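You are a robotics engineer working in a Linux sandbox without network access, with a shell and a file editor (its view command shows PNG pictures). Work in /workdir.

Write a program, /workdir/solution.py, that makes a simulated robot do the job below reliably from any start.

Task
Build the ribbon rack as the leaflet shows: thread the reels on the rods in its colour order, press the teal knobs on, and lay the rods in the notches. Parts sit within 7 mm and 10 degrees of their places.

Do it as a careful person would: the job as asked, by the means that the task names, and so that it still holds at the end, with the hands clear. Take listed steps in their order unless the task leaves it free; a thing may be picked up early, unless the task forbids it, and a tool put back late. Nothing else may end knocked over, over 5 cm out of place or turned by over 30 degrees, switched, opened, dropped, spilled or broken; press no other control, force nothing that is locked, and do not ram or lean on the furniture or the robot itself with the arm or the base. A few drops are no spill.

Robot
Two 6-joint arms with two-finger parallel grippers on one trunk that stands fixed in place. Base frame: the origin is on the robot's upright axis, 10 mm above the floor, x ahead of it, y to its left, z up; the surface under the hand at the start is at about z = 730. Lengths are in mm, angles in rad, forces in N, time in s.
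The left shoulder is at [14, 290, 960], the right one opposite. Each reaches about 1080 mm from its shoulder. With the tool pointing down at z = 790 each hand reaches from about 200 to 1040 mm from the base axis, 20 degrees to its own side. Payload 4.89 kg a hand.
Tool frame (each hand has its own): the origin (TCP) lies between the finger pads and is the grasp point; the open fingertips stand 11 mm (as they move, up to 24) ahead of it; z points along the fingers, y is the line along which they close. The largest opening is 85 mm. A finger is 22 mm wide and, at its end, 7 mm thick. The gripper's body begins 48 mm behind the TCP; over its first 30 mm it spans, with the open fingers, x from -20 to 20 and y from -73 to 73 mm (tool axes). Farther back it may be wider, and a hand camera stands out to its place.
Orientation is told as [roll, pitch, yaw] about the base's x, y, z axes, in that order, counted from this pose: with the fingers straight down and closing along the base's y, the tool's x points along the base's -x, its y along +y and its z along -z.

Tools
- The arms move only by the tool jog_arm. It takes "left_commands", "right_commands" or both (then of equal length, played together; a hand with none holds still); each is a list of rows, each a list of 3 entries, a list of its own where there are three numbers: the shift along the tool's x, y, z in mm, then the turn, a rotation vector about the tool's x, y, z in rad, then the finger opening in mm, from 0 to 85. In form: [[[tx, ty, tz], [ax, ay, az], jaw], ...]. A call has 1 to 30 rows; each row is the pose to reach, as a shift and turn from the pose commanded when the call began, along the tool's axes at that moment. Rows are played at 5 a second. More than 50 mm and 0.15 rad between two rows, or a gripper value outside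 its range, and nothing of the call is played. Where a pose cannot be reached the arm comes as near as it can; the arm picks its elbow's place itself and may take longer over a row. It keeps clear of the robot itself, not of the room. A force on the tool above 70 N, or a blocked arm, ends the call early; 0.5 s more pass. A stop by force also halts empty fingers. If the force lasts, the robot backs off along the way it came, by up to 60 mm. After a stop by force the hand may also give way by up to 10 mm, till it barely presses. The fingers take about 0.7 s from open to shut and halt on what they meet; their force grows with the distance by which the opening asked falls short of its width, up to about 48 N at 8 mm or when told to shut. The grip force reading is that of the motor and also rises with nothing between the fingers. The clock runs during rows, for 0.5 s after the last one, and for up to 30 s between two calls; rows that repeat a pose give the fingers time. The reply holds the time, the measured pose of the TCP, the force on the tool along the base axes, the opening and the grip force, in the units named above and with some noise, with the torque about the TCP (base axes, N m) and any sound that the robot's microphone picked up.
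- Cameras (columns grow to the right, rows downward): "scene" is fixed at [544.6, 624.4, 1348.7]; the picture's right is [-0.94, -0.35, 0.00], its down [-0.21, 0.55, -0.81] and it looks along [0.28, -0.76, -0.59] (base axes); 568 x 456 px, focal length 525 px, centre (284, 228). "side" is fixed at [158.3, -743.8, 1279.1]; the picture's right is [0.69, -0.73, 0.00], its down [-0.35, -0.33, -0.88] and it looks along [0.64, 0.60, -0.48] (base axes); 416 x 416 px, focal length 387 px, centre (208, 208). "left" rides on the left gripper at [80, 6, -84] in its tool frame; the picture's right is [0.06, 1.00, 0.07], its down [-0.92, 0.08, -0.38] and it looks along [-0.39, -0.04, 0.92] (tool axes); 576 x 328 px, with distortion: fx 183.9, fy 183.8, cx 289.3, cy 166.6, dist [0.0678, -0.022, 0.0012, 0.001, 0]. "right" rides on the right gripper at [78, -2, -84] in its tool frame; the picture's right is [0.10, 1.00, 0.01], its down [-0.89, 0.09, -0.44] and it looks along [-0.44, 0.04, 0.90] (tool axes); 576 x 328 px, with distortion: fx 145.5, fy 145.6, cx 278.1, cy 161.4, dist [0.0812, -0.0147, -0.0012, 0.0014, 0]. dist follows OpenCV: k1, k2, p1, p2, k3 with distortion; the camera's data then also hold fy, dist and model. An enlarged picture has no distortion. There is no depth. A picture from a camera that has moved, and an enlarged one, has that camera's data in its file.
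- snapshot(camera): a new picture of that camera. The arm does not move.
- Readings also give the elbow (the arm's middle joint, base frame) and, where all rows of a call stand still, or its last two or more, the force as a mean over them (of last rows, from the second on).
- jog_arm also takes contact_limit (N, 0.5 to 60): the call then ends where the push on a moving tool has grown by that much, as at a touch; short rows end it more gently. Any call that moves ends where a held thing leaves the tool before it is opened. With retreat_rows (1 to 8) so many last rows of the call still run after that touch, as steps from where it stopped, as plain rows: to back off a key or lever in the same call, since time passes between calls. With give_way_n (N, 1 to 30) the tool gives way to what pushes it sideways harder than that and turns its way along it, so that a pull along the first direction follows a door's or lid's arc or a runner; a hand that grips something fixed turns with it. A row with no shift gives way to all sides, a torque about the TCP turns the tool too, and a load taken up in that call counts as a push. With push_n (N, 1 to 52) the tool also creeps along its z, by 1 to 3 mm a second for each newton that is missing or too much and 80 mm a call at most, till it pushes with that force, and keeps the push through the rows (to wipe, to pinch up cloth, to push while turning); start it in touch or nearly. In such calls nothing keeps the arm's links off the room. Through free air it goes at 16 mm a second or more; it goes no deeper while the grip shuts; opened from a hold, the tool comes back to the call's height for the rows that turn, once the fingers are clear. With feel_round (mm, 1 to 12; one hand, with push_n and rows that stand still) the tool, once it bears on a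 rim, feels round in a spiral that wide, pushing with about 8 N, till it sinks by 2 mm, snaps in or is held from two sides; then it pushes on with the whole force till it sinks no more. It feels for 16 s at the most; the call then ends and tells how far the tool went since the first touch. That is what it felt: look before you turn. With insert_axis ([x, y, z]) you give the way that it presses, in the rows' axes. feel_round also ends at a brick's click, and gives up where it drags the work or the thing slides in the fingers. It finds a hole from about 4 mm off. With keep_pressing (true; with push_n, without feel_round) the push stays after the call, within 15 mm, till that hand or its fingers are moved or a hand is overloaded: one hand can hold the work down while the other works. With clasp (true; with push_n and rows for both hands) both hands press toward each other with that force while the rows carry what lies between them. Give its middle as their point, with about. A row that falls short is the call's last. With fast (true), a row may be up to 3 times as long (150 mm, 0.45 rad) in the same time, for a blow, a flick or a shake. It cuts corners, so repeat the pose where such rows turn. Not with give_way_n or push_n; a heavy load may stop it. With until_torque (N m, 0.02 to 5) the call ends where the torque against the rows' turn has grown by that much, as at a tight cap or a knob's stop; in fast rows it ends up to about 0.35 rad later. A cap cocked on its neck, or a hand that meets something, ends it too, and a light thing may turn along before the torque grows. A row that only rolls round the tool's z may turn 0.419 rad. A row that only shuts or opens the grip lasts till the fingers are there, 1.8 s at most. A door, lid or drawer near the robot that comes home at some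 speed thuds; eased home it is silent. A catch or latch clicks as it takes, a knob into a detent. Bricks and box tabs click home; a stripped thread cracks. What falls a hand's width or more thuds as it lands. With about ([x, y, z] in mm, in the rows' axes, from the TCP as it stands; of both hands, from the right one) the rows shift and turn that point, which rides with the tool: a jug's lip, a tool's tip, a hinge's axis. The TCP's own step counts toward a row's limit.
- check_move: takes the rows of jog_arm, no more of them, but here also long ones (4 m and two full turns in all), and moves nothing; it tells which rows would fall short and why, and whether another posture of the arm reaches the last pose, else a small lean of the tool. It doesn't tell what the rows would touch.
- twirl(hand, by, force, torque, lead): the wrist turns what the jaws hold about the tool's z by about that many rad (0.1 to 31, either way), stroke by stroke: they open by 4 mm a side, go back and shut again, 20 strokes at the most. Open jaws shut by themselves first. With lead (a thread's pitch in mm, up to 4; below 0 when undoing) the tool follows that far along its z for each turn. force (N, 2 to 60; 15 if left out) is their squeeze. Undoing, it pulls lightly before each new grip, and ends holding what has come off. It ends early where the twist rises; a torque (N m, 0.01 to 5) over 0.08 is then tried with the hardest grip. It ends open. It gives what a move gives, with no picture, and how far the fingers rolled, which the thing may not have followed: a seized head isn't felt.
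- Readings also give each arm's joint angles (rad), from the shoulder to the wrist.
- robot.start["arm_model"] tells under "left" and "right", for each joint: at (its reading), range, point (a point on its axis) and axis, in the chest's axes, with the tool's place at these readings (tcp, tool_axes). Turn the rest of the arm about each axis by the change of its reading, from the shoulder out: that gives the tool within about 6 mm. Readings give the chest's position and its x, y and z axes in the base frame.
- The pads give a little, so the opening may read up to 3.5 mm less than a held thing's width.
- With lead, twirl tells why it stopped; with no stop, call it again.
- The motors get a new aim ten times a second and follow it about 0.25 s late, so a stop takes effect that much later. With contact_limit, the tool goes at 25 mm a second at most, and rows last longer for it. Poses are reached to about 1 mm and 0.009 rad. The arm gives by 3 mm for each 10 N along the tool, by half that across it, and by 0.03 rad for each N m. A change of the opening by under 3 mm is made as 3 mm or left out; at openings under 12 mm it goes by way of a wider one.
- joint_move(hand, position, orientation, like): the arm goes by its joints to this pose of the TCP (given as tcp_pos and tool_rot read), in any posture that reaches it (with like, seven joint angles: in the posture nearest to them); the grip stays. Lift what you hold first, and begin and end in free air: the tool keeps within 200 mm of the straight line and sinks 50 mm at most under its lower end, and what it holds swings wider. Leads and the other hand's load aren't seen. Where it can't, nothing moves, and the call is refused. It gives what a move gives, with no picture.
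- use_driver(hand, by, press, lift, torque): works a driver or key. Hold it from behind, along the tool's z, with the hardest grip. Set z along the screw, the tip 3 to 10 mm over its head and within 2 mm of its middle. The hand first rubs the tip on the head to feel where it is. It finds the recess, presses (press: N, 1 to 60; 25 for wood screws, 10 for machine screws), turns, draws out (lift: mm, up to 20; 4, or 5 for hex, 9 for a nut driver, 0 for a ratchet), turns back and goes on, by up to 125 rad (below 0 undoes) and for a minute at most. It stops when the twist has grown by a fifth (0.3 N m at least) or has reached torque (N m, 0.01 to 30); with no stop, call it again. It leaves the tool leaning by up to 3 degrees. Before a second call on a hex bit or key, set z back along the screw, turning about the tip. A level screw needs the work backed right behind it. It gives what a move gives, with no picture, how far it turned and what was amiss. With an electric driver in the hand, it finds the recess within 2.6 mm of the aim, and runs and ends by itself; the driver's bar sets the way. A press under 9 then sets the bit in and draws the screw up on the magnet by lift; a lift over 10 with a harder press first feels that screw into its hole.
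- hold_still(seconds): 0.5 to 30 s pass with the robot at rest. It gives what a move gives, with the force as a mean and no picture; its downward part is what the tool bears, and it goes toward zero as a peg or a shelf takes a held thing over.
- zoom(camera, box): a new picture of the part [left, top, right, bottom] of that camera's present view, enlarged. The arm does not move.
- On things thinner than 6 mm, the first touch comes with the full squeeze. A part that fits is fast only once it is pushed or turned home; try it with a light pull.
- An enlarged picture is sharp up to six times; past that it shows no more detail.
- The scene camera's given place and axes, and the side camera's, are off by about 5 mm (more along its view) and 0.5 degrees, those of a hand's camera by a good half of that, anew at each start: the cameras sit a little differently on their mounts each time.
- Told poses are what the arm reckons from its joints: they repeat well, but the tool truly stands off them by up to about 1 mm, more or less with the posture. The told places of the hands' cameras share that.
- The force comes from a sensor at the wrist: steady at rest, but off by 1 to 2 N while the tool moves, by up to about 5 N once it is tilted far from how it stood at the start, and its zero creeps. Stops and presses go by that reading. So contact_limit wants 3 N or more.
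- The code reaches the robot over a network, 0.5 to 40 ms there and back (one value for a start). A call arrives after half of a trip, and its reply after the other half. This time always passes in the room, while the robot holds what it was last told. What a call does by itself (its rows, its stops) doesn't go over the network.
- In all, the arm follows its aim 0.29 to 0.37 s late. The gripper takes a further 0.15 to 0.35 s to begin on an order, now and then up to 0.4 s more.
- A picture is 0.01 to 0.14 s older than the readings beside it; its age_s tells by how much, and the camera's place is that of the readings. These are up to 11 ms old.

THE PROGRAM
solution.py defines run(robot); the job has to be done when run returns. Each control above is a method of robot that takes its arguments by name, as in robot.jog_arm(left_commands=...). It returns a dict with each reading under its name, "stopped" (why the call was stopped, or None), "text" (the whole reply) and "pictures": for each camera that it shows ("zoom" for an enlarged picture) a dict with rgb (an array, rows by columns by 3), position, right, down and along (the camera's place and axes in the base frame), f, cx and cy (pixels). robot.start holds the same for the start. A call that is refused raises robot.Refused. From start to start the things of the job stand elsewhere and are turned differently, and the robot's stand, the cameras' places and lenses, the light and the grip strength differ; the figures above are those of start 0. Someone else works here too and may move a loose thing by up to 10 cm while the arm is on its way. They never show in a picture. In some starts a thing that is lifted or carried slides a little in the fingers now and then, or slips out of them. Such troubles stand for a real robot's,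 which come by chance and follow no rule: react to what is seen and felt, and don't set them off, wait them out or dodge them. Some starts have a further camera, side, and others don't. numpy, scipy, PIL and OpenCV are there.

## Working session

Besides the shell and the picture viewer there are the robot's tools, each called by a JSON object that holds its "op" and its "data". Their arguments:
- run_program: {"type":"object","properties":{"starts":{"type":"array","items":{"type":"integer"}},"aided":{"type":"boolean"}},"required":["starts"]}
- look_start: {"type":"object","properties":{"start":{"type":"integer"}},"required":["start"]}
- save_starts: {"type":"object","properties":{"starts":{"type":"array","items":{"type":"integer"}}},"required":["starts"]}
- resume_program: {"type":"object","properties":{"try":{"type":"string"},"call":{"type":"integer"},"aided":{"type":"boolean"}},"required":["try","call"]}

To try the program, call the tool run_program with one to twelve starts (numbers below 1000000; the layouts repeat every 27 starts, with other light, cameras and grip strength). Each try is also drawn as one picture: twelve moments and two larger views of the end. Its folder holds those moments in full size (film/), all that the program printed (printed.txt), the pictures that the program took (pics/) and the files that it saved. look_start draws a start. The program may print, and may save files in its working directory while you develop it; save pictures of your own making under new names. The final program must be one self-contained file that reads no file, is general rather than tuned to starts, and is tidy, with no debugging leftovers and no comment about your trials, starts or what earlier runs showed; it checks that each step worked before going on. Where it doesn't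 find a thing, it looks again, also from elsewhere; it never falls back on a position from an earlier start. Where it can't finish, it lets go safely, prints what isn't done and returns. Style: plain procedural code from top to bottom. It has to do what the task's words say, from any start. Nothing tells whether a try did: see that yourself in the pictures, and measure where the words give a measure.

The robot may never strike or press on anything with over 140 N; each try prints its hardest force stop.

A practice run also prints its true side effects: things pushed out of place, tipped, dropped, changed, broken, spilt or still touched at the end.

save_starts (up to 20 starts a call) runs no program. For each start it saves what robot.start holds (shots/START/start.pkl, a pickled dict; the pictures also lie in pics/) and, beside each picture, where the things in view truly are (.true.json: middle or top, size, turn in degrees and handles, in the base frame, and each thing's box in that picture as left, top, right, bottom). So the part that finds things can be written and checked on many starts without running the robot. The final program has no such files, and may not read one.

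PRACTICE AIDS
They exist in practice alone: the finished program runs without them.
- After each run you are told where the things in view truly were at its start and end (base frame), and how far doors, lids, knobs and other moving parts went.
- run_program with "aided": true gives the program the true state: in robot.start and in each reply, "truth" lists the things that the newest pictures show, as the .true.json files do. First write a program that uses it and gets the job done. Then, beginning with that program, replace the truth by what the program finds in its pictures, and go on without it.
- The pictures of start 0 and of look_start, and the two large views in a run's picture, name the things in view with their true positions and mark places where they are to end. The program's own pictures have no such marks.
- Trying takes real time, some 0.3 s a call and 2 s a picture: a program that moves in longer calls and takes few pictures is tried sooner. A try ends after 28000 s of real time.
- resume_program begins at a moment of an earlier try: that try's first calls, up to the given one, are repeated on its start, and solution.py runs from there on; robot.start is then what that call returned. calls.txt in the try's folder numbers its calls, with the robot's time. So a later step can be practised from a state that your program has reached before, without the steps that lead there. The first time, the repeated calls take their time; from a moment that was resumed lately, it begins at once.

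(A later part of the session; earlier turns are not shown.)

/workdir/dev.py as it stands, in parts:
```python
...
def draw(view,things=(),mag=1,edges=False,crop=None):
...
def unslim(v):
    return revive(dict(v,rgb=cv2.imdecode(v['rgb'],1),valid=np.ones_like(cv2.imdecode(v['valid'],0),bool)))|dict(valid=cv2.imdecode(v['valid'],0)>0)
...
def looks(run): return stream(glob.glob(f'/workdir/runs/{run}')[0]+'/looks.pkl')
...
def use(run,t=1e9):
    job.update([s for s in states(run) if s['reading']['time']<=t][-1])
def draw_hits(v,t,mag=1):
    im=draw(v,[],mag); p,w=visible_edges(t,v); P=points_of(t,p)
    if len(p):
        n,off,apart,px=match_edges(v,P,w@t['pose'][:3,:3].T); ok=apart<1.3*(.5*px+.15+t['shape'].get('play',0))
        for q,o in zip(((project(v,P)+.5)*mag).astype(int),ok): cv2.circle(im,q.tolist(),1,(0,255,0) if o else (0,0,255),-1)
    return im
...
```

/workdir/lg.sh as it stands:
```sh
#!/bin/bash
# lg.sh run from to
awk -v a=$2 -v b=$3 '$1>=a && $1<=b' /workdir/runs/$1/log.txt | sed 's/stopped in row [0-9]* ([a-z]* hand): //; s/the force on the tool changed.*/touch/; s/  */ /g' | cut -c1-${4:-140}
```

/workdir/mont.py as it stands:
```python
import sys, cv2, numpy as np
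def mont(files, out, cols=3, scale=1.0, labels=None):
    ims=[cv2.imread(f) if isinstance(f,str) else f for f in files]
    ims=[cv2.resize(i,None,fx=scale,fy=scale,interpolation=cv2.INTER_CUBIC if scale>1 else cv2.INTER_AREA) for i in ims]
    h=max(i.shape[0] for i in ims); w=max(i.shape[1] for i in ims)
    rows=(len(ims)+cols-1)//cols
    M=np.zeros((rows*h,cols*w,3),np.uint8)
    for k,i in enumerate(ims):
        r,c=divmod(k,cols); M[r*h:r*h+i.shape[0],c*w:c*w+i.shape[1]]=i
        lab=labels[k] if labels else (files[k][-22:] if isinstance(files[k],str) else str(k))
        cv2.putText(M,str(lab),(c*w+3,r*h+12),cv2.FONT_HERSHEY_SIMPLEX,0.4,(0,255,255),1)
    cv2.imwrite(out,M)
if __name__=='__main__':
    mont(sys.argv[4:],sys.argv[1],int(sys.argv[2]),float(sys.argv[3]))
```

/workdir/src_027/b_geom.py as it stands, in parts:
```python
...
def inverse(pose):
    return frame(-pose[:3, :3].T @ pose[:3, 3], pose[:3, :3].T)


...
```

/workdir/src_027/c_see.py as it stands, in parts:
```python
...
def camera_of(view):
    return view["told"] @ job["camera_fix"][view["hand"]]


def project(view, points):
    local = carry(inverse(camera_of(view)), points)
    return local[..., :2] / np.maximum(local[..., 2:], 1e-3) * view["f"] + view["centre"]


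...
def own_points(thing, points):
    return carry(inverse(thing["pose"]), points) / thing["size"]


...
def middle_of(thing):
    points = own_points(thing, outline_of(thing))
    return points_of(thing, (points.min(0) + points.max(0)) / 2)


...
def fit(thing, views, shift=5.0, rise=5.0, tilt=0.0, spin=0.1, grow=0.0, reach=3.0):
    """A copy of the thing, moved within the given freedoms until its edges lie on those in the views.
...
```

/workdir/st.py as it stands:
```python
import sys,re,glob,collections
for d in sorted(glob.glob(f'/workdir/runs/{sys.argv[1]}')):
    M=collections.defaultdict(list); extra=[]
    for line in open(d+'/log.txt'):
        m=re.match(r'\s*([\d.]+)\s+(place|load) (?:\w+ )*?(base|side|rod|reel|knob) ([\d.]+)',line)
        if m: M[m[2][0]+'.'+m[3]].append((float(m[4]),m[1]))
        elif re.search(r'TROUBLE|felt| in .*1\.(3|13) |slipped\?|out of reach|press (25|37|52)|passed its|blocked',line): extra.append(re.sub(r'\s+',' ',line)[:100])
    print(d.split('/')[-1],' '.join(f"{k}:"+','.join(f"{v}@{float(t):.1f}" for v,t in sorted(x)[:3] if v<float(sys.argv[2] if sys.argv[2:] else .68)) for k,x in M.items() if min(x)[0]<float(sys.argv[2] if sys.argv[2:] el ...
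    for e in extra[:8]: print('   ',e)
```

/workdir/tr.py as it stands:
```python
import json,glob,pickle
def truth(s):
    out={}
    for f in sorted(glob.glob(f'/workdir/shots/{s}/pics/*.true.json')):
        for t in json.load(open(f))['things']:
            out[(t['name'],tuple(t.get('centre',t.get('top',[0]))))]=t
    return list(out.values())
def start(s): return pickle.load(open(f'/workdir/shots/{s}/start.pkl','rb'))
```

{"op": "run_program", "data": {"starts": [37,38,39,40,41,43,44,45,46,47,48,50], "aided": true}}

```text
start 37: the program ran to its end; ended at 392 s after 330 calls; force stops 3, the hardest at 90 N; side effects: none; picture: runs/028_start37/film.png
truly, at the start (base frame, mm): ribbon rack base middle [771.0, 53.0, 748.0], turned 12.0 degrees; rack side middle [876.0, 354.0, 800.0], turned 96.0 degrees; reel rod middle [762.0, 276.0, 822.0], turned -17.0 degrees; pink twine reel middle [936.0, 380.0, 753.0], turned -149.0 degrees; yellow twine reel middle [920.0, -296.0, 756.0], turned -67.0 degrees; green twine reel middle [842.0, -291.0, 756.0], turned -34.0 degrees; blue twine reel middle [661.0, 229.0, 756.0], turned 53.0 degrees; purple twine reel middle [781.0, 398.0, 756.0], turned -108.0 degrees; red twine reel middle [736.0, -154.0, 756.0], turned -141.0 degrees; rack side middle [902.0, -190.0, 800.0], turned 97.0 degrees; reel rod middle [773.0, -196.0, 822.0], turned 106.0 degrees; blue ribbon reel middle [624.0, -198.0, 756.0], turned -161.0 degrees; red ribbon reel middle [600.0, 406.0, 756.0], turned -67.0 degrees; yellow ribbon reel middle [943.0, -181.0, 756.0], turned -149.0 degrees; purple ribbon reel middle [677.0, 453.0, 756.0], turned -109.0 degrees; pink ribbon reel middle [635.0, -128.0, 756.0], turned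 99.0 degrees
truly, at the end (base frame, mm): ribbon rack base middle [774.0, 64.0, 748.0], turned 13.0 degrees; rack side middle [708.0, 175.0, 792.0], turned 0.0 degrees; reel rod middle [624.0, 151.0, 814.0], turned -32.0 degrees; pink twine reel middle [936.0, 380.0, 753.0], turned -149.0 degrees; yellow twine reel middle [920.0, -296.0, 756.0], turned -67.0 degrees; green twine reel middle [842.0, -291.0, 756.0], turned -34.0 degrees; blue twine reel middle [661.0, 229.0, 756.0], turned 53.0 degrees; purple twine reel middle [781.0, 398.0, 756.0], turned -108.0 degrees; red twine reel middle [736.0, -154.0, 756.0], turned -141.0 degrees; rack side middle [711.0, 50.0, 795.0], turned 103.0 degrees; reel rod middle [641.0, -40.0, 814.0], turned 120.0 degrees; blue ribbon reel middle [624.0, -198.0, 756.0], turned -161.0 degrees; red ribbon reel middle [600.0, 406.0, 756.0], turned -67.0 degrees; yellow ribbon reel middle [943.0, -181.0, 756.0], turned -149.0 degrees; purple ribbon reel middle [677.0, 453.0, 756.0], turned -109.0 degrees; pink ribbon reel middle [635.0, -128.0, 756.0], turned 99.0 degrees
Trouble: stopped in row 2 (left hand): the force on the tool passed its limit at 90 N (the readings are from after the stop); the commanded pose is now the measured one
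Trouble: stopped in row 2 (left hand): the force on the tool passed its limit at 73 N (the readings are from after the stop); the commanded pose is now the measured one
Trouble: stopped in row 2 (left hand): the force on the tool passed its limit at 78 N (the readings are from after the stop); the commanded pose is now the measured one
Trouble: the first side did not go into its place
Trouble: the first side did not go into its place
Not done: put side 2 into its slot; find the remaining parts; thread ribbon reel 1; thread ribbon reel 2; thread ribbon reel 3; thread ribbon reel 4; thread ribbon reel 5; thread ribbon reel 6; thread twine reel 1; thread twine reel 2; thread twine reel 3; thread twine reel 4; thread twine reel 5; thread twine reel 6; press a knob onto the ribbon rod; press a knob onto the twine rod; lay the ribbon rod into its notches; lay the twine rod into its notches

start 38: the program ran to its end; ended at 709 s after 465 calls; force stops 0; side effects: none; picture: runs/028_start38/film.png
truly, at the start (base frame, mm): ribbon rack base middle [694.0, 66.0, 745.0], turned 23.0 degrees; rack side middle [693.0, 344.0, 795.0], turned 106.0 degrees; reel rod middle [443.0, 298.0, 817.0], turned -86.0 degrees; pink twine reel middle [542.0, 297.0, 752.0], turned 85.0 degrees; yellow twine reel middle [480.0, 226.0, 752.0], turned -35.0 degrees; green twine reel middle [559.0, -315.0, 752.0], turned 117.0 degrees; blue twine reel middle [813.0, -244.0, 752.0], turned -140.0 degrees; purple twine reel middle [731.0, -249.0, 752.0], turned 60.0 degrees; red twine reel middle [533.0, 193.0, 752.0], turned 112.0 degrees; rack side middle [775.0, -198.0, 795.0], turned 94.0 degrees; reel rod middle [608.0, -112.0, 817.0], turned 59.0 degrees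; blue ribbon reel middle [698.0, -344.0, 749.0], turned 56.0 degrees; red ribbon reel middle [780.0, 338.0, 750.0], turned 117.0 degrees; yellow ribbon reel middle [723.0, -90.0, 752.0], turned -144.0 degrees; purple ribbon reel middle [640.0, 456.0, 752.0], turned 114.0 degrees; pink ribbon reel middle [621.0, -252.0, 752.0], turned -51.0 degrees
truly, at the end (base frame, mm): ribbon rack base middle [694.0, 66.0, 745.0], turned 23.0 degrees; rack side middle [752.0, 90.0, 791.0], turned 113.0 degrees; reel rod middle [672.0, 94.0, 826.0], turned 113.0 degrees; pink twine reel middle [667.0, 16.0, 791.0], turned -67.0 degrees; yellow twine reel middle [683.0, 23.0, 791.0], turned -67.0 degrees; green twine reel middle [702.0, 31.0, 791.0], turned -67.0 degrees; blue twine reel middle [719.0, 38.0, 791.0], turned 113.0 degrees; purple twine reel middle [735.0, 45.0, 791.0], turned -67.0 degrees; red twine reel middle [751.0, 52.0, 791.0], turned -67.0 degrees; rack side middle [635.0, 41.0, 791.0], turned 113.0 degrees; reel rod middle [701.0, 31.0, 792.0], turned -67.0 degrees; blue ribbon reel middle [638.0, 79.0, 825.0], turned -67.0 degrees; red ribbon reel middle [654.0, 86.0, 825.0], turned -67.0 degrees; yellow ribbon reel middle [673.0, 95.0, 825.0], turned 113.0 degrees; purple ribbon reel middle [690.0, 102.0, 825.0], turned -67.0 degrees; pink ribbon reel middle [706.0, 108.0, 825.0], turned -67.0 degrees
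The ribbon rack is built.

start 39: the program ran to its end; ended at 739 s after 474 calls; force stops 0; side effects: none; picture: runs/028_start39/film.png
truly, at the start (base frame, mm): ribbon rack base middle [673.0, 97.0, 752.0], turned -141.0 degrees; rack side middle [794.0, 414.0, 800.0], turned 111.0 degrees; reel rod middle [592.0, 336.0, 821.0], turned 99.0 degrees; pink twine reel middle [549.0, 219.0, 752.0], turned -124.0 degrees; yellow twine reel middle [784.0, -223.0, 759.0], turned -78.0 degrees; green twine reel middle [525.0, 449.0, 756.0], turned -162.0 degrees; blue twine reel middle [671.0, -63.0, 759.0], turned 47.0 degrees; purple twine reel middle [738.0, 512.0, 759.0], turned -149.0 degrees; red twine reel middle [573.0, -250.0, 759.0], turned -89.0 degrees; rack side middle [844.0, -172.0, 800.0], turned 85.0 degrees; reel rod middle [876.0, -113.0, 821.0], turned 76.0 degrees; blue ribbon reel middle [729.0, -274.0, 759.0], turned 43.0 degrees; red ribbon reel middle [633.0, 256.0, 759.0], turned -125.0 degrees; yellow ribbon reel middle [713.0, 276.0, 759.0], turned -139.0 degrees; purple ribbon reel middle [870.0, 368.0, 757.0], turned 158.0 degrees; pink ribbon reel middle [626.0, -124.0, 759.0], turned 70.0 degrees
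truly, at the end (base frame, mm): ribbon rack base middle [673.0, 97.0, 752.0], turned -141.0 degrees; rack side middle [721.0, 136.0, 796.0], turned -51.0 degrees; reel rod middle [659.0, 129.0, 797.0], turned 129.0 degrees; pink twine reel middle [687.0, 152.0, 796.0], turned -51.0 degrees; yellow twine reel middle [674.0, 141.0, 796.0], turned -51.0 degrees; green twine reel middle [658.0, 128.0, 796.0], turned 128.0 degrees; blue twine reel middle [645.0, 118.0, 796.0], turned 129.0 degrees; purple twine reel middle [632.0, 107.0, 796.0], turned 129.0 degrees; red twine reel middle [619.0, 96.0, 796.0], turned -51.0 degrees; rack side middle [626.0, 59.0, 796.0], turned -51.0 degrees; reel rod middle [701.0, 77.0, 830.0], turned 129.0 degrees; blue ribbon reel middle [729.0, 99.0, 829.0], turned -51.0 degrees; red ribbon reel middle [716.0, 89.0, 829.0], turned 129.0 degrees; yellow ribbon reel middle [700.0, 76.0, 829.0], turned 129.0 degrees; purple ribbon reel middle [686.0, 65.0, 829.0], turned 129.0 degrees; pink ribbon reel middle [673.0, 55.0, 829.0], turned 129.0 degrees
The ribbon rack is built.

start 40: the program ran to its end; ended at 781 s after 486 calls; force stops 0; side effects: none; picture: runs/028_start40/film.png
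truly, at the start (base frame, mm): ribbon rack base middle [806.0, -4.0, 739.0], turned 102.0 degrees; rack side middle [852.0, 265.0, 789.0], turned 88.0 degrees; reel rod middle [707.0, 152.0, 811.0], turned 33.0 degrees; pink twine reel middle [677.0, -417.0, 747.0], turned -41.0 degrees; yellow twine reel middle [592.0, 202.0, 747.0], turned 143.0 degrees; green twine reel middle [556.0, 370.0, 739.0], turned 15.0 degrees; blue twine reel middle [722.0, -384.0, 747.0], turned 78.0 degrees; purple twine reel middle [752.0, 215.0, 747.0], turned 64.0 degrees; red twine reel middle [726.0, -194.0, 747.0], turned -143.0 degrees; rack side middle [884.0, -241.0, 789.0], turned 106.0 degrees; reel rod middle [899.0, -145.0, 811.0], turned -43.0 degrees; blue ribbon reel middle [616.0, -290.0, 744.0], turned 78.0 degrees; red ribbon reel middle [778.0, -280.0, 747.0], turned 55.0 degrees; yellow ribbon reel middle [669.0, 211.0, 747.0], turned 46.0 degrees; purple ribbon reel middle [641.0, 386.0, 747.0], turned 81.0 degrees; pink ribbon reel middle [722.0, 372.0, 747.0], turned 159.0 degrees
truly, at the end (base frame, mm): ribbon rack base middle [806.0, -4.0, 739.0], turned 102.0 degrees; rack side middle [793.0, 58.0, 785.0], turned -168.0 degrees; reel rod middle [773.0, -20.0, 821.0], turned -168.0 degrees; pink twine reel middle [851.0, -42.0, 785.0], turned 12.0 degrees; yellow twine reel middle [847.0, -25.0, 785.0], turned 12.0 degrees; green twine reel middle [843.0, -4.0, 785.0], turned 12.0 degrees; blue twine reel middle [839.0, 13.0, 785.0], turned -168.0 degrees; purple twine reel middle [835.0, 31.0, 785.0], turned 12.0 degrees; red twine reel middle [831.0, 48.0, 785.0], turned -168.0 degrees; rack side middle [819.0, -66.0, 785.0], turned -168.0 degrees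; reel rod middle [843.0, -6.0, 786.0], turned 12.0 degrees; blue ribbon reel middle [781.0, -56.0, 820.0], turned 12.0 degrees; red ribbon reel middle [777.0, -39.0, 820.0], turned 12.0 degrees; yellow ribbon reel middle [773.0, -18.0, 820.0], turned 12.0 degrees; purple ribbon reel middle [769.0, -1.0, 820.0], turned -168.0 degrees; pink ribbon reel middle [765.0, 16.0, 820.0], turned 12.0 degrees
Trouble: the second knob is not where it was expected
The ribbon rack is built.

start 41: the program ran to its end; ended at 764 s after 489 calls; force stops 0; side effects: none; picture: runs/028_start41/film.png
truly, at the start (base frame, mm): ribbon rack base middle [777.0, 79.0, 744.0], turned 118.0 degrees; rack side middle [813.0, 359.0, 795.0], turned 89.0 degrees; reel rod middle [767.0, 385.0, 817.0], turned 71.0 degrees; pink twine reel middle [658.0, 221.0, 748.0], turned 92.0 degrees; yellow twine reel middle [609.0, -71.0, 749.0], turned -127.0 degrees; green twine reel middle [524.0, 467.0, 750.0], turned -122.0 degrees; blue twine reel middle [575.0, 315.0, 752.0], turned -2.0 degrees; purple twine reel middle [660.0, -115.0, 752.0], turned -107.0 degrees; red twine reel middle [869.0, -83.0, 752.0], turned -16.0 degrees; rack side middle [843.0, -154.0, 795.0], turned 104.0 degrees; reel rod middle [782.0, -75.0, 817.0], turned 44.0 degrees; blue ribbon reel middle [603.0, -345.0, 750.0], turned 178.0 degrees; red ribbon reel middle [732.0, 269.0, 752.0], turned -161.0 degrees; yellow ribbon reel middle [797.0, -322.0, 744.0], turned -13.0 degrees; purple ribbon reel middle [615.0, -165.0, 752.0], turned -160.0 degrees; pink ribbon reel middle [687.0, 324.0, 752.0], turned 160.0 degrees
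truly, at the end (base frame, mm): ribbon rack base middle [777.0, 79.0, 744.0], turned 118.0 degrees; rack side middle [747.0, 136.0, 791.0], turned -152.0 degrees; reel rod middle [750.0, 54.0, 827.0], turned 28.0 degrees; pink twine reel middle [831.0, 55.0, 792.0], turned -152.0 degrees; yellow twine reel middle [823.0, 71.0, 792.0], turned -151.0 degrees; green twine reel middle [813.0, 89.0, 792.0], turned 28.0 degrees; blue twine reel middle [804.0, 105.0, 792.0], turned 28.0 degrees; purple twine reel middle [796.0, 121.0, 792.0], turned 28.0 degrees; red twine reel middle [787.0, 137.0, 792.0], turned 29.0 degrees; rack side middle [808.0, 22.0, 791.0], turned -152.0 degrees; reel rod middle [814.0, 88.0, 793.0], turned -152.0 degrees; blue ribbon reel middle [768.0, 21.0, 826.0], turned -152.0 degrees; red ribbon reel middle [760.0, 36.0, 826.0], turned -152.0 degrees; yellow ribbon reel middle [751.0, 53.0, 826.0], turned 27.0 degrees; purple ribbon reel middle [741.0, 71.0, 826.0], turned -152.0 degrees; pink ribbon reel middle [733.0, 87.0, 826.0], turned -152.0 degrees
Trouble: the purple ribbon reel is not where it was expected
The ribbon rack is built.

start 43: the program ran to its end; ended at 721 s after 469 calls; force stops 0; side effects: none; picture: runs/028_start43/film.png
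truly, at the start (base frame, mm): ribbon rack base middle [622.0, -6.0, 748.0], turned 83.0 degrees; rack side middle [734.0, 236.0, 797.0], turned 78.0 degrees; reel rod middle [669.0, 289.0, 818.0], turned 102.0 degrees; pink twine reel middle [499.0, 229.0, 755.0], turned 38.0 degrees; yellow twine reel middle [679.0, -304.0, 755.0], turned 49.0 degrees; green twine reel middle [660.0, 177.0, 755.0], turned 67.0 degrees; blue twine reel middle [764.0, -149.0, 748.0], turned 164.0 degrees; purple twine reel middle [748.0, 135.0, 755.0], turned 30.0 degrees; red twine reel middle [538.0, -260.0, 755.0], turned 120.0 degrees; rack side middle [732.0, -284.0, 797.0], turned 78.0 degrees; reel rod middle [781.0, -234.0, 818.0], turned 75.0 degrees; blue ribbon reel middle [476.0, -343.0, 755.0], turned 68.0 degrees; red ribbon reel middle [573.0, 170.0, 755.0], turned 153.0 degrees; yellow ribbon reel middle [489.0, 356.0, 755.0], turned -85.0 degrees; purple ribbon reel middle [543.0, -329.0, 755.0], turned -121.0 degrees; pink ribbon reel middle [619.0, 331.0, 755.0], turned -74.0 degrees
truly, at the end (base frame, mm): ribbon rack base middle [622.0, -7.0, 748.0], turned 83.0 degrees; rack side middle [629.0, 54.0, 793.0], turned 173.0 degrees; reel rod middle [586.0, -11.0, 828.0], turned -7.0 degrees; pink twine reel middle [649.0, -56.0, 793.0], turned -7.0 degrees; yellow twine reel middle [651.0, -39.0, 793.0], turned -7.0 degrees; green twine reel middle [654.0, -18.0, 793.0], turned -7.0 degrees; blue twine reel middle [656.0, -1.0, 793.0], turned -7.0 degrees; purple twine reel middle [658.0, 16.0, 793.0], turned -7.0 degrees; red twine reel middle [661.0, 33.0, 793.0], turned 173.0 degrees; rack side middle [613.0, -69.0, 793.0], turned 172.0 degrees; reel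 rod middle [654.0, -20.0, 794.0], turned -7.0 degrees; blue ribbon reel middle [582.0, -47.0, 827.0], turned -7.0 degrees; red ribbon reel middle [584.0, -30.0, 827.0], turned -7.0 degrees; yellow ribbon reel middle [586.0, -9.0, 827.0], turned 173.0 degrees; purple ribbon reel middle [589.0, 8.0, 827.0], turned 173.0 degrees; pink ribbon reel middle [591.0, 25.0, 827.0], turned 173.0 degrees
The ribbon rack is built.

start 44: the program ran to its end; ended at 734 s after 490 calls; force stops 0; side effects: none; picture: runs/028_start44/film.png
truly, at the start (base frame, mm): ribbon rack base middle [672.0, -20.0, 741.0], turned -169.0 degrees; rack side middle [777.0, 288.0, 790.0], turned 93.0 degrees; reel rod middle [671.0, 135.0, 803.0], turned -178.0 degrees; pink twine reel middle [626.0, 261.0, 749.0], turned 131.0 degrees; yellow twine reel middle [597.0, -390.0, 749.0], turned -115.0 degrees; green twine reel middle [484.0, 327.0, 741.0], turned 179.0 degrees; blue twine reel middle [822.0, -310.0, 749.0], turned -51.0 degrees; purple twine reel middle [503.0, 165.0, 746.0], turned -81.0 degrees; red twine reel middle [831.0, -122.0, 741.0], turned -79.0 degrees; rack side middle [788.0, -270.0, 790.0], turned 92.0 degrees; reel rod middle [721.0, -332.0, 811.0], turned -13.0 degrees; blue ribbon reel middle [561.0, 253.0, 749.0], turned -77.0 degrees; red ribbon reel middle [612.0, 391.0, 749.0], turned 179.0 degrees; yellow ribbon reel middle [791.0, -376.0, 749.0], turned 174.0 degrees; purple ribbon reel middle [611.0, -300.0, 749.0], turned -66.0 degrees; pink ribbon reel middle [688.0, -386.0, 749.0], turned 29.0 degrees
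truly, at the end (base frame, mm): ribbon rack base middle [672.0, -19.0, 741.0], turned -169.0 degrees; rack side middle [612.0, -31.0, 786.0], turned -78.0 degrees; reel rod middle [687.0, -50.0, 820.0], turned 102.0 degrees; pink twine reel middle [710.0, 24.0, 786.0], turned 101.0 degrees; yellow twine reel middle [693.0, 21.0, 786.0], turned -79.0 degrees; green twine reel middle [674.0, 17.0, 786.0], turned -77.0 degrees; blue twine reel middle [656.0, 13.0, 786.0], turned 102.0 degrees; purple twine reel middle [640.0, 10.0, 786.0], turned -79.0 degrees; red twine reel middle [623.0, 7.0, 786.0], turned -79.0 degrees; rack side middle [732.0, -7.0, 786.0], turned -79.0 degrees; reel rod middle [675.0, 17.0, 787.0], turned 101.0 degrees; blue ribbon reel middle [722.0, -43.0, 819.0], turned -78.0 degrees; red ribbon reel middle [705.0, -47.0, 819.0], turned 102.0 degrees; yellow ribbon reel middle [685.0, -51.0, 819.0], turned 101.0 degrees; purple ribbon reel middle [668.0, -54.0, 819.0], turned -79.0 degrees; pink ribbon reel middle [651.0, -58.0, 819.0], turned 102.0 degrees
Trouble: the second knob is not where it was expected
The ribbon rack is built.

start 45: the program ran to its end; ended at 857 s after 579 calls; force stops 0; side effects: none; picture: runs/028_start45/film.png
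truly, at the start (base frame, mm): ribbon rack base middle [770.0, 43.0, 754.0], turned -171.0 degrees; rack side middle [793.0, 303.0, 803.0], turned 87.0 degrees; reel rod middle [822.0, 249.0, 823.0], turned -33.0 degrees; pink twine reel middle [765.0, -266.0, 762.0], turned -96.0 degrees; yellow twine reel middle [523.0, -380.0, 754.0], turned -49.0 degrees; green twine reel middle [547.0, 420.0, 762.0], turned -172.0 degrees; blue twine reel middle [761.0, -324.0, 762.0], turned 60.0 degrees; purple twine reel middle [549.0, 211.0, 762.0], turned -73.0 degrees; red twine reel middle [706.0, 253.0, 762.0], turned 45.0 degrees; rack side middle [816.0, -219.0, 803.0], turned 90.0 degrees; reel rod middle [659.0, -120.0, 823.0], turned 129.0 degrees; blue ribbon reel middle [633.0, 299.0, 762.0], turned -74.0 degrees; red ribbon reel middle [590.0, -237.0, 762.0], turned 0.0 degrees; yellow ribbon reel middle [549.0, 354.0, 762.0], turned -160.0 degrees; purple ribbon reel middle [667.0, -283.0, 762.0], turned -113.0 degrees; pink ribbon reel middle [634.0, 384.0, 762.0], turned -159.0 degrees
truly, at the end (base frame, mm): ribbon rack base middle [770.0, 44.0, 754.0], turned -171.0 degrees; rack side middle [830.0, 54.0, 798.0], turned -81.0 degrees; reel rod middle [783.0, 12.0, 832.0], turned -81.0 degrees; pink twine reel middle [808.0, 84.0, 799.0], turned -80.0 degrees; yellow twine reel middle [791.0, 81.0, 799.0], turned -73.0 degrees; green twine reel middle [771.0, 78.0, 799.0], turned 100.0 degrees; blue twine reel middle [754.0, 75.0, 799.0], turned -80.0 degrees; purple twine reel middle [738.0, 72.0, 799.0], turned 100.0 degrees; red twine reel middle [721.0, 69.0, 799.0], turned 100.0 degrees; rack side middle [710.0, 34.0, 798.0], turned -80.0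 degrees; reel rod middle [773.0, 78.0, 800.0], turned 100.0 degrees; blue ribbon reel middle [818.0, 18.0, 831.0], turned -80.0 degrees; red ribbon reel middle [802.0, 15.0, 831.0], turned -81.0 degrees; yellow ribbon reel middle [782.0, 12.0, 831.0], turned 99.0 degrees; purple ribbon reel middle [765.0, 9.0, 831.0], turned -80.0 degrees; pink ribbon reel middle [748.0, 6.0, 831.0], turned 99.0 degrees
Trouble: the blue ribbon reel is not where it was expected
Trouble: the blue twine reel slipped out of the fingers
Trouble: the blue twine reel did not go into its place
The ribbon rack is built.

start 46: the program ran to its end; ended at 691 s after 453 calls; force stops 0; side effects: none; picture: runs/028_start46/film.png
truly, at the start (base frame, mm): ribbon rack base middle [722.0, -33.0, 743.0], turned 106.0 degrees; rack side middle [800.0, 294.0, 793.0], turned 106.0 degrees; reel rod middle [560.0, 267.0, 815.0], turned 37.0 degrees; pink twine reel middle [585.0, -333.0, 751.0], turned 165.0 degrees; yellow twine reel middle [667.0, -211.0, 751.0], turned -60.0 degrees; green twine reel middle [707.0, 365.0, 751.0], turned -17.0 degrees; blue twine reel middle [711.0, -401.0, 751.0], turned -87.0 degrees; purple twine reel middle [529.0, 168.0, 747.0], turned 72.0 degrees; red twine reel middle [620.0, 196.0, 751.0], turned -65.0 degrees; rack side middle [854.0, -278.0, 793.0], turned 97.0 degrees; reel rod middle [638.0, -321.0, 815.0], turned -113.0 degrees; blue ribbon reel middle [613.0, 348.0, 751.0], turned -55.0 degrees; red ribbon reel middle [714.0, -270.0, 751.0], turned 27.0 degrees; yellow ribbon reel middle [801.0, -352.0, 751.0], turned -9.0 degrees; purple ribbon reel middle [614.0, 135.0, 751.0], turned -39.0 degrees; pink ribbon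 reel middle [575.0, -228.0, 751.0], turned -9.0 degrees
truly, at the end (base frame, mm): ribbon rack base middle [722.0, -33.0, 743.0], turned 106.0 degrees; rack side middle [706.0, 28.0, 789.0], turned -164.0 degrees; reel rod middle [692.0, -52.0, 824.0], turned -164.0 degrees; pink twine reel middle [769.0, -67.0, 789.0], turned 16.0 degrees; yellow twine reel middle [765.0, -51.0, 789.0], turned -164.0 degrees; green twine reel middle [759.0, -30.0, 789.0], turned -164.0 degrees; blue twine reel middle [754.0, -13.0, 789.0], turned -164.0 degrees; purple twine reel middle [749.0, 3.0, 789.0], turned -164.0 degrees; red twine reel middle [744.0, 20.0, 789.0], turned 17.0 degrees; rack side middle [740.0, -94.0, 789.0], turned -164.0 degrees; reel rod middle [759.0, -32.0, 790.0], turned 16.0 degrees; blue ribbon reel middle [702.0, -88.0, 823.0], turned -164.0 degrees; red ribbon reel middle [697.0, -71.0, 823.0], turned 16.0 degrees; yellow ribbon reel middle [691.0, -51.0, 823.0], turned 16.0 degrees; purple ribbon reel middle [686.0, -34.0, 823.0], turned 16.0 degrees; pink ribbon reel middle [681.0, -17.0, 823.0], turned 16.0 degrees
The ribbon rack is built.

start 47: the program ran to its end; ended at 767 s after 501 calls; force stops 0; side effects: none; picture: runs/028_start47/film.png
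truly, at the start (base frame, mm): ribbon rack base middle [658.0, -72.0, 747.0], turned 141.0 degrees; rack side middle [838.0, 184.0, 796.0], turned 86.0 degrees; reel rod middle [700.0, 131.0, 818.0], turned 118.0 degrees; pink twine reel middle [649.0, 261.0, 754.0], turned -134.0 degrees; yellow twine reel middle [578.0, -468.0, 747.0], turned -72.0 degrees; green twine reel middle [722.0, 274.0, 754.0], turned 62.0 degrees; blue twine reel middle [651.0, -333.0, 754.0], turned 160.0 degrees; purple twine reel middle [573.0, 74.0, 752.0], turned 134.0 degrees; red twine reel middle [758.0, -271.0, 754.0], turned -53.0 degrees; rack side middle [817.0, -352.0, 796.0], turned 82.0 degrees; reel rod middle [676.0, -476.0, 810.0], turned 110.0 degrees; blue ribbon reel middle [588.0, -312.0, 754.0], turned -147.0 degrees; red ribbon reel middle [801.0, 335.0, 747.0], turned -52.0 degrees; yellow ribbon reel middle [611.0, 185.0, 754.0], turned 143.0 degrees; purple ribbon reel middle [747.0, 79.0, 754.0], turned -72.0 degrees; pink ribbon reel middle [535.0, -241.0, 751.0], turned 179.0 degrees
truly, at the end (base frame, mm): ribbon rack base middle [659.0, -72.0, 747.0], turned 141.0 degrees; rack side middle [611.0, -33.0, 792.0], turned -129.0 degrees; reel rod middle [645.0, -104.0, 827.0], turned 51.0 degrees; pink twine reel middle [717.0, -74.0, 793.0], turned 52.0 degrees; yellow twine reel middle [703.0, -64.0, 793.0], turned -129.0 degrees; green twine reel middle [687.0, -50.0, 793.0], turned -128.0 degrees; blue twine reel middle [673.0, -40.0, 793.0], turned 51.0 degrees; purple twine reel middle [660.0, -29.0, 793.0], turned 52.0 degrees; red twine reel middle [647.0, -18.0, 793.0], turned -129.0 degrees; rack side middle [708.0, -111.0, 792.0], turned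 -129.0 degrees; reel rod middle [688.0, -52.0, 794.0], turned 51.0 degrees; blue ribbon reel middle [674.0, -127.0, 826.0], turned -129.0 degrees; red ribbon reel middle [660.0, -116.0, 826.0], turned -129.0 degrees; yellow ribbon reel middle [644.0, -103.0, 826.0], turned 51.0 degrees; purple ribbon reel middle [630.0, -92.0, 826.0], turned -129.0 degrees; pink ribbon reel middle [617.0, -81.0, 826.0], turned 51.0 degrees
Trouble: the first knob is not where it was expected
The ribbon rack is built.

start 48: the program ran to its end; ended at 406 s after 325 calls; force stops 0; side effects: none; picture: runs/028_start48/film.png
truly, at the start (base frame, mm): ribbon rack base middle [586.0, 25.0, 749.0], turned -31.0 degrees; rack side middle [730.0, 299.0, 797.0], turned 78.0 degrees; reel rod middle [477.0, 248.0, 818.0], turned 82.0 degrees; pink twine reel middle [567.0, -196.0, 756.0], turned 23.0 degrees; yellow twine reel middle [604.0, -278.0, 756.0], turned 133.0 degrees; green twine reel middle [482.0, 447.0, 755.0], turned 166.0 degrees; blue twine reel middle [680.0, -267.0, 756.0], turned -25.0 degrees; purple twine reel middle [704.0, 178.0, 754.0], turned 25.0 degrees; red twine reel middle [571.0, 303.0, 756.0], turned -104.0 degrees; rack side middle [727.0, -229.0, 797.0], turned 92.0 degrees; reel rod middle [729.0, -123.0, 818.0], turned -106.0 degrees; blue ribbon reel middle [648.0, -167.0, 756.0], turned 168.0 degrees; red ribbon reel middle [617.0, 217.0, 756.0], turned -100.0 degrees; yellow ribbon reel middle [469.0, -257.0, 756.0], turned 26.0 degrees; purple ribbon reel middle [697.0, 405.0, 756.0], turned -66.0 degrees; pink ribbon reel middle [684.0, -326.0, 756.0], turned 79.0 degrees
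truly, at the end (base frame, mm): ribbon rack base middle [586.0, 25.0, 749.0], turned -30.0 degrees; rack side middle [533.0, 56.0, 793.0], turned 59.0 degrees; reel rod middle [486.0, 270.0, 818.0], turned 82.0 degrees; pink twine reel middle [567.0, -196.0, 756.0], turned 23.0 degrees; yellow twine reel middle [604.0, -278.0, 756.0], turned 133.0 degrees; green twine reel middle [481.0, 447.0, 755.0], turned 166.0 degrees; blue twine reel middle [680.0, -267.0, 756.0], turned -25.0 degrees; purple twine reel middle [703.0, 178.0, 754.0], turned 26.0 degrees; red twine reel middle [570.0, 303.0, 756.0], turned -104.0 degrees; rack side middle [639.0, -6.0, 793.0], turned 59.0 degrees; reel rod middle [704.0, -81.0, 811.0], turned -122.0 degrees; blue ribbon reel middle [485.0, 270.0, 783.0], turned -168.0 degrees; red ribbon reel middle [486.0, 269.0, 799.0], turned -108.0 degrees; yellow ribbon reel middle [469.0, -257.0, 756.0], turned 26.0 degrees; purple ribbon reel middle [697.0, 405.0, 756.0], turned -66.0 degrees; pink ribbon reel middle [684.0, -326.0, 756.0], turned 79.0 degrees
Trouble: the blue ribbon reel is not where it was expected
Trouble: the blue ribbon reel is not where it was expected
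Trouble: the arm finds no free way
Trouble: the arm finds no free way
Trouble: the arm finds no free way
Trouble: the arm finds no free way
Trouble: the arm finds no free way
Not done: thread ribbon reel 3; thread ribbon reel 4; thread ribbon reel 5; thread ribbon reel 6; thread twine reel 1; thread twine reel 2; thread twine reel 3; thread twine reel 4; thread twine reel 5; thread twine reel 6; press a knob onto the ribbon rod; press a knob onto the twine rod; lay the ribbon rod into its notches; lay the twine rod into its notches

start 50: the program ran to its end; ended at 794 s after 518 calls; force stops 0; side effects: none; picture: runs/028_start50/film.png
truly, at the start (base frame, mm): ribbon rack base middle [712.0, 124.0, 745.0], turned -174.0 degrees; rack side middle [789.0, 403.0, 796.0], turned 95.0 degrees; reel rod middle [777.0, 503.0, 818.0], turned 105.0 degrees; pink twine reel middle [619.0, -147.0, 753.0], turned 51.0 degrees; yellow twine reel middle [579.0, 304.0, 753.0], turned 79.0 degrees; green twine reel middle [756.0, -228.0, 753.0], turned 105.0 degrees; blue twine reel middle [532.0, -116.0, 753.0], turned 18.0 degrees; purple twine reel middle [663.0, 245.0, 745.0], turned -18.0 degrees; red twine reel middle [679.0, 486.0, 753.0], turned -134.0 degrees; rack side middle [809.0, -150.0, 796.0], turned -84.0 degrees; reel rod middle [717.0, 47.0, 758.0], turned -168.0 degrees; blue ribbon reel middle [657.0, -262.0, 753.0], turned 24.0 degrees; red ribbon reel middle [624.0, 377.0, 753.0], turned 151.0 degrees; yellow ribbon reel middle [795.0, -11.0, 749.0], turned 136.0 degrees; purple ribbon reel middle [509.0, 397.0, 753.0], turned 98.0 degrees; pink ribbon reel middle [733.0, -107.0, 753.0], turned 158.0 degrees
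truly, at the end (base frame, mm): ribbon rack base middle [713.0, 125.0, 745.0], turned -174.0 degrees; rack side middle [648.0, 119.0, 792.0], turned -84.0 degrees; reel rod middle [724.0, 90.0, 828.0], turned 95.0 degrees; pink twine reel middle [755.0, 166.0, 792.0], turned -84.0 degrees; yellow twine reel middle [737.0, 164.0, 792.0], turned -84.0 degrees; green twine reel middle [717.0, 162.0, 792.0], turned -84.0 degrees; blue twine reel middle [698.0, 160.0, 792.0], turned -84.0 degrees; purple twine reel middle [680.0, 158.0, 792.0], turned -84.0 degrees; red twine reel middle [662.0, 157.0, 792.0], turned 96.0 degrees; rack side middle [777.0, 131.0, 792.0], turned -84.0 degrees; reel rod middle [718.0, 162.0, 793.0], turned -85.0 degrees; blue ribbon reel middle [762.0, 94.0, 827.0], turned 95.0 degrees; red ribbon reel middle [744.0, 92.0, 827.0], turned -85.0 degrees; yellow ribbon reel middle [723.0, 90.0, 827.0], turned -85.0 degrees; purple ribbon reel middle [705.0, 88.0, 827.0], turned 95.0 degrees; pink ribbon reel middle [687.0, 86.0, 827.0], turned -85.0 degrees
The ribbon rack is built.
```

```bash
cd /workdir; python st.py '028*' 0.6; grep -n "STEP seat_side" runs/028_start37/log.txt; ./lg.sh 028_start37 150 300 170
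```

```text
028_start37 
     89.3 slipped? 0.63 0.65 
     118.9 slipped? 0.68 0.77 
     178.4 slipped? 0.45 0.67 
     183.1 stop stopped in row 2 (left hand): the force on the tool passed its limit at 90 N (the readin
     183.1 TROUBLE stopped in row 2 (left hand): the force on the tool passed its limit at 90 N (the rea
     210.3 slipped? 0.54 0.65 
     215.0 stop stopped in row 2 (left hand): the force on the tool passed its limit at 73 N (the readin
     215.0 TROUBLE stopped in row 2 (left hand): the force on the tool passed its limit at 73 N (the rea
028_start38 
     85.7 slipped? 0.68 0.68 
     108.7 slipped? 0.69 0.7 
     139.3 slipped? 0.66 0.74 
     690.5 slipped? 0.69 0.85 
028_start39 
     87.7 slipped? 0.67 0.68 
     117.8 slipped? 0.7 0.75 
     621.6 press 25 True [ 0.69 0.34 -0.89] [-0.7, -0.2, 25.3] 
     722.6 slipped? 0.6 0.86 
028_start40 p.knob:0.08@601.9
     119.4 slipped? 0.64 0.7 
     601.9 TROUBLE the second knob is not where it was expected 
     670.0 press 25 True [ 1.51 -0.62 -0.21] [-1.0, 0.1, 23.2] 
     707.4 press 25 True [ 0.71 -1. 0.83] [-0.5, -0.1, 24.8] 
028_start41 p.reel:0.07@305.5
     87.8 slipped? 0.69 0.68 
     112.2 slipped? 0.7 0.74 
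     305.5 TROUBLE the purple ribbon reel is not where it was expected 
     748.2 slipped? 0.64 0.83 
028_start43 
     87.9 slipped? 0.69 0.73 
     118.7 slipped? 0.65 0.71 
     608.1 press 25 True [ 1.4 0.23 -0.73] [-1.4, 0.4, 25.3] 
     643.2 press 25 True [ 1.38 -0.71 -0.47] [-0.8, 0.8, 23.9] 
028_start44 p.knob:0.22@556.2,0.59@604.5
     556.2 TROUBLE the second knob is not where it was expected 
     610.9 press 25 False [ 2.32 -0.09 -0.17] [-1.3, 0.2, 24.3] 
     612.3 press 37 False [ 2.62 -0.19 -0.47] [-1.5, 0.4, 36.3] 
     613.7 press 52 True [ 2.72 -0.29 -1.57] [-2.0, 0.9, 50.7] 
     651.9 press 25 False [ 1.32 0.78 -0.67] [-1.2, -0.4, 25.1] 
     653.3 press 37 False [ 1.82 0.78 -1.07] [-1.7, -0.3, 36.2] 
     654.7 press 52 True [ 2.92 0.68 -2.17] [-3.4, -0.5, 51.5] 
     679.8 slipped? 0.69 0.86 
028_start45 p.reel:0.25@215.7
     215.7 TROUBLE the blue ribbon reel is not where it was expected 
     505.9 TROUBLE the blue twine reel slipped out of the fingers 
     582.7 in [ 1.23 0.33 58.15] [1.3 0. 0. ] [-0.5, -0.8, 0.7] 
     586.7 in [ 1.38 0.74 58.25] [0.65 1.13 0. ] [-0.5, -0.6, 1.0] 
     590.6 in [-0.98 1.31 58.25] [-0.65 1.13 0. ] [-0.4, -0.6, 0.6] 
     596.7 in [-0.87 0.13 58.25] [-1.3 0. 0. ] [-0.1, -0.5, 0.8] 
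     599.5 in [-0.87 -1.07 57.85] [-0.65 -1.13 0. ] [-1.0, -0.6, 1.4] 
     605.6 in [-0.08 -0.99 58.05] [ 0.65 -1.13 0. ] [-0.6, -0.5, 0.9] 
028_start46 
     149.0 slipped? 0.6 0.65 
     633.6 slipped? 0.65 0.8 
028_start47 p.knob:0.1@634.3
     130.2 in [ 1.49 0.49 14.16] [1.3 0. 0. ] [0.2, -0.2, 1.3] 
     136.7 in [ 0.87 0.59 14.28] [0.65 1.13 0. ] [0.6, 0.3, 0.8] 
     139.7 in [-0.68 1.39 15.22] [-0.65 1.13 0. ] [0.5, 0.1, 1.6] 
     142.8 in [-1.78 -0.21 15.32] [-1.3 0. 0. ] [-0.1, 0.0, 1.3] 
     150.2 in [-0.54 -1.54 1.53] [-0.65 -1.13 0. ] [0.2, 0.0, 2.8] 
     622.2 press 25 True [0.6 0.08 0.12] [-0.1, 1.0, 23.9] 
     634.3 TROUBLE the first knob is not where it was expected 
     691.4 press 25 True [ 0.42 1.03 -0.14] [-0.7, -0.5, 24.4] 
028_start48 p.reel:0.2@229.5,0.25@197.0,0.28@260.3 l.reel:0.36@273.4
     86.4 slipped? 0.47 0.71 
     114.5 slipped? 0.66 0.67 
     143.4 slipped? 0.62 0.89 
     184.4 in [ 1.5 -0.01 1.69] [1.3 0. 0. ] [0.4, 0.0, 0.8] 
     197.0 TROUBLE the blue ribbon reel is not where it was expected 
     229.5 TROUBLE the blue ribbon reel is not where it was expected 
     273.4 slipped? 0.36 0.46 
     316.6 TROUBLE the arm finds no free way 
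028_start50 l.rod:0.51@123.1 p.side:0.58@145.1 p.reel:0.59@260.3
     91.8 slipped? 0.65 0.66 
     123.1 slipped? 0.51 0.6 
     216.8 slipped? 0.6 0.64 
     432.2 slipped? 0.61 0.63 
     668.6 press 25 False [0.45 0.94 0.68] [-1.0, -0.1, 24.7] 
     670.0 press 37 False [1.05 1.54 0.58] [-0.7, -0.1, 36.2] 
     671.5 press 52 True [ 1.65 1.74 -0.52] [-2.2, -1.2, 52.5] 
     712.5 press 25 False [ 0.81 -0.35 -0.22] [-1.1, 0.7, 25.5] 
27: 127.5 STEP seat_side ((-65, 0, 0),) 0 call 135
37: 155.5 STEP seat_side ((65, 0, 0),) 0 call 154
47: 183.1 STEP seat_side ((65, 0, 0),) 1 call 168
54: 215.0 STEP seat_side ((65, 0, 0),) 2 call 192
61: 248.5 STEP seat_side ((65, 0, 0),) 3 call 217
81: 310.2 STEP seat_side ((65, 0, 0),) 4 call 267
 152.3 in [0.38 0.35 1.04] [0. 0. 0.] [0.1, -1.0, 1.9]
 155.5 place base 0.96 [ 0.02 -0.12 0.05]
 155.5 place second side 0.85 [-0.31 -0.05 -0.03]
 155.5 STEP seat_side ((65, 0, 0),) 0 call 154
 155.5 take first side left 0.92 [874.93 354.46 760.77] 0.14 0.0
 165.4 place first side 0.73 [-0.36 -0.1 -0. ]
 169.2 place first side 0.85 [-0.09 0.11 0.03]
 172.8 width 8.0 8.0 89.5 [ 0.38 -0.12 -0.24]
 178.4 slipped? 0.45 0.67
 178.4 load first side 0.67 [-6.68 1.14 -0.6 ] [ -0.28 -13.98 0.47]
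 178.4 place base 0.86 [-0.04 -0.4 -0.02]
 183.1 stop the force on the tool passed its limit at 90 N (the readings
 183.1 TROUBLE the force on the tool passed its limit at 90 N (the readings are from after the stop); the commanded pose is now the measured one
 183.1 STEP seat_side ((65, 0, 0),) 1 call 168
 204.3 stock [('yellow ribbon reel', None)]
 210.3 slipped? 0.54 0.65
 210.3 load first side 0.65 [-15.71 1.21 4.65] [ -0.16 -14.45 0.06]
 210.3 place base 0.87 [-0.34 -0.44 -0.02]
 215.0 stop the force on the tool passed its limit at 73 N (the readings
 215.0 TROUBLE the force on the tool passed its limit at 73 N (the readings are from after the stop); the commanded pose is now the measured one
 215.0 STEP seat_side ((65, 0, 0),) 2 call 192
 236.6 stock [('yellow ribbon reel', None)]
 242.7 slipped? 0.65 0.76
 242.7 load first side 0.76 [8.87 0.2 2.56] [ 0.52 14.83 1.38]
 242.7 place base 0.8 [-0.43 -0.25 0.01]
 248.5 stop the force on the tool passed its limit at 78 N (the readings
 248.5 TROUBLE the force on the tool passed its limit at 78 N (the readings are from after the stop); the commanded pose is now the measured one
 248.5 STEP seat_side ((65, 0, 0),) 3 call 217
 269.8 stock [('yellow ribbon reel', None)]
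 275.8 slipped? 0.56 0.7
 275.8 load first side 0.7 [-3.37 0.84 5.23] [ 0.57 -1.14 0.45]
 275.8 place base 0.83 [-0.39 -0.32 -0.03]
 280.8 stop touch
 280.8 in [ 0.75 -0.05 30.29] [0. 0. 0.] [-0.3, 0.5, 1.3]
 285.4 stop touch
 285.4 in [ 1.42 -0.14 30.1 ] [1.3 0. 0. ] [-1.1, 1.3, 3.0]
 291.0 stop touch
 291.0 in [ 2.09 0.99 29.53] [0.65 1.13 0. ] [-1.2, 1.4, 2.6]
 296.6 stop touch
 296.6 in [ 1.12 0.43 29.21] [-0.65 1.13 0. ] [-0.9, 1.2, 3.5]
```

View /workdir/runs/028_start37/film.png

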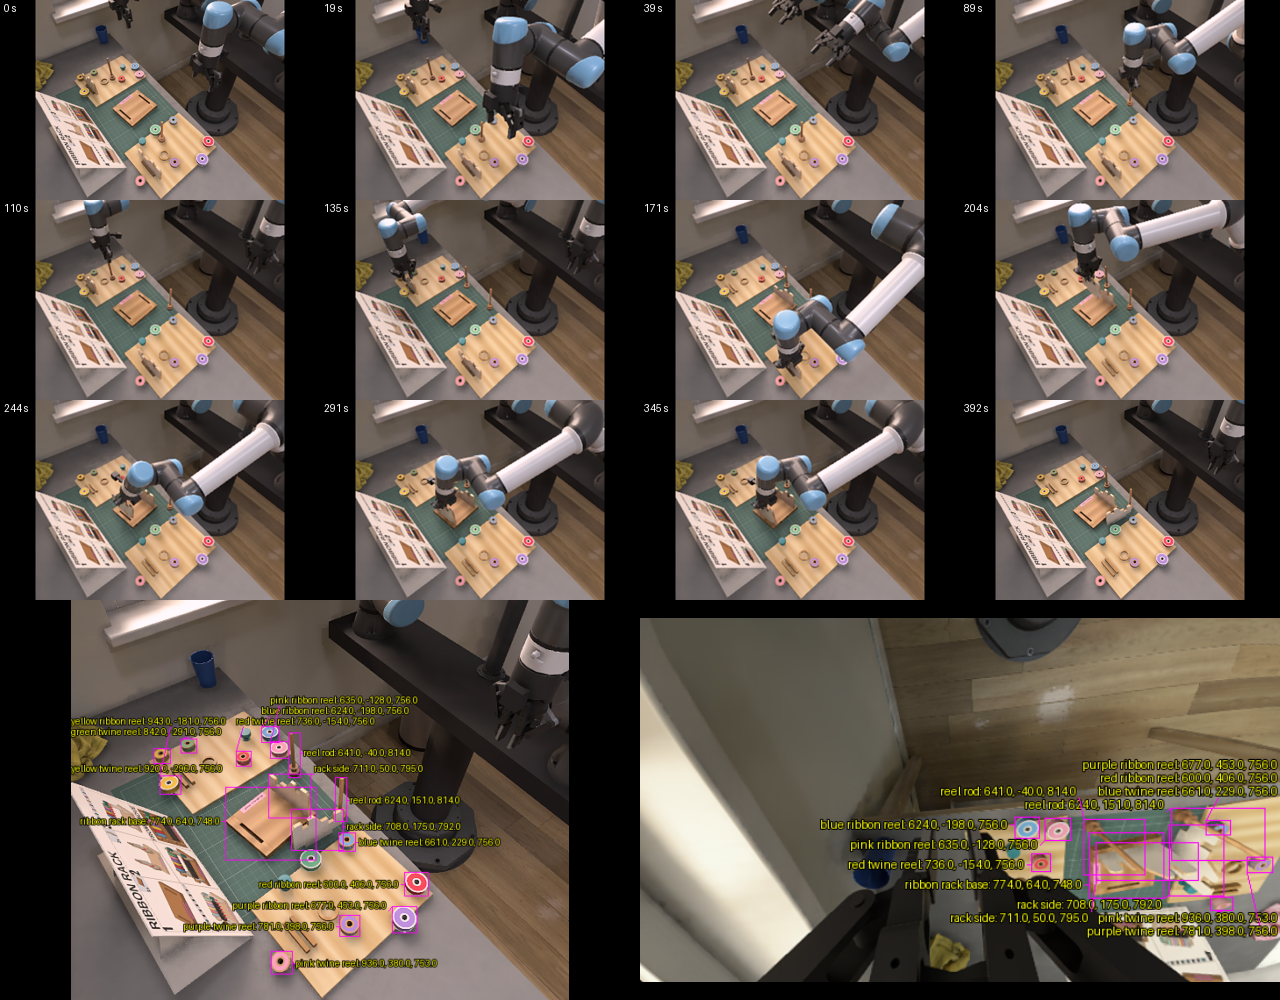

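```bash
cd /workdir && cat lk.py; python lk.py 028_start37 178.4:load 210.3:load 275.8:load
```

```text
from dev import *
# lk.py run time[:tag] ...
run=sys.argv[1]; use(run); L=looks(run); ims=[];labs=[]
for a in sys.argv[2:]:
    t,_,tag=a.partition(':')
    for l in L:
        if abs(l['time']-float(t))<0.3 and (tag in l['tag'] or tag in l['thing']['name']):
            v=unslim(l['view']); im=draw(v,[l['found']]); im[~v['valid']]=im[~v['valid']]//2+np.uint8([0,0,40])
            k=420/max(im.shape); ims.append(cv2.resize(im,None,fx=k,fy=k,interpolation=cv2.INTER_AREA if k<1 else cv2.INTER_CUBIC)); labs.append(f"{t} {l['tag']} {l['thing']['name']} {l['found']['match']:.2f}")
mont(ims,'v/a.png',3,labels=labs)
```

View /workdir/v/a.png

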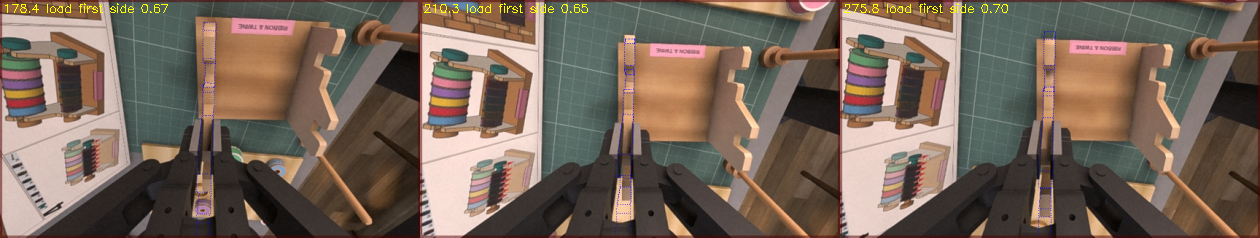

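```bash
cd /workdir && cat > t40.py <<'E'
from dev import *
run='028_start37'; use(run,178.5)
l=[l for l in looks(run) if abs(l['time']-178.4)<.3 and l['tag']=='load'][0]
v=unslim(l['view']); v['others']=l['view']['others']; t=l['thing']; T=l['tool']
print(v['rgb'].shape, (inverse(T)@camera_of(v))[:3,3], own_points(t,camera_of(v)[:3,3]))
f=fit(t,[v],shift=1,rise=1,tilt=.02,spin=.02)
print(f['match'],(inverse(T)@f['pose']-inverse(T)@t['pose'])[:3,3])
ims=[]
for th in (t,f,l['found']):
    im=draw_hits(v,th,2); c=int(project(v,middle_of(t))[0]*2); ims.append(im[:,c-110:c+110])
im=draw(v,[],2,edges=True); ims.append(im[:,c-110:c+110]); im=draw(v,[],2); ims.append(im[:,c-110:c+110])
cv2.imwrite('v/a.png',np.hstack(ims))
E
python t40.py
```

```text
(326, 576, 3) [ 84.14   5.23 -85.67] [ -5.23 -78.14 150.31]
0.44715447154471544 [-0.14  0.18 -0.25]
```

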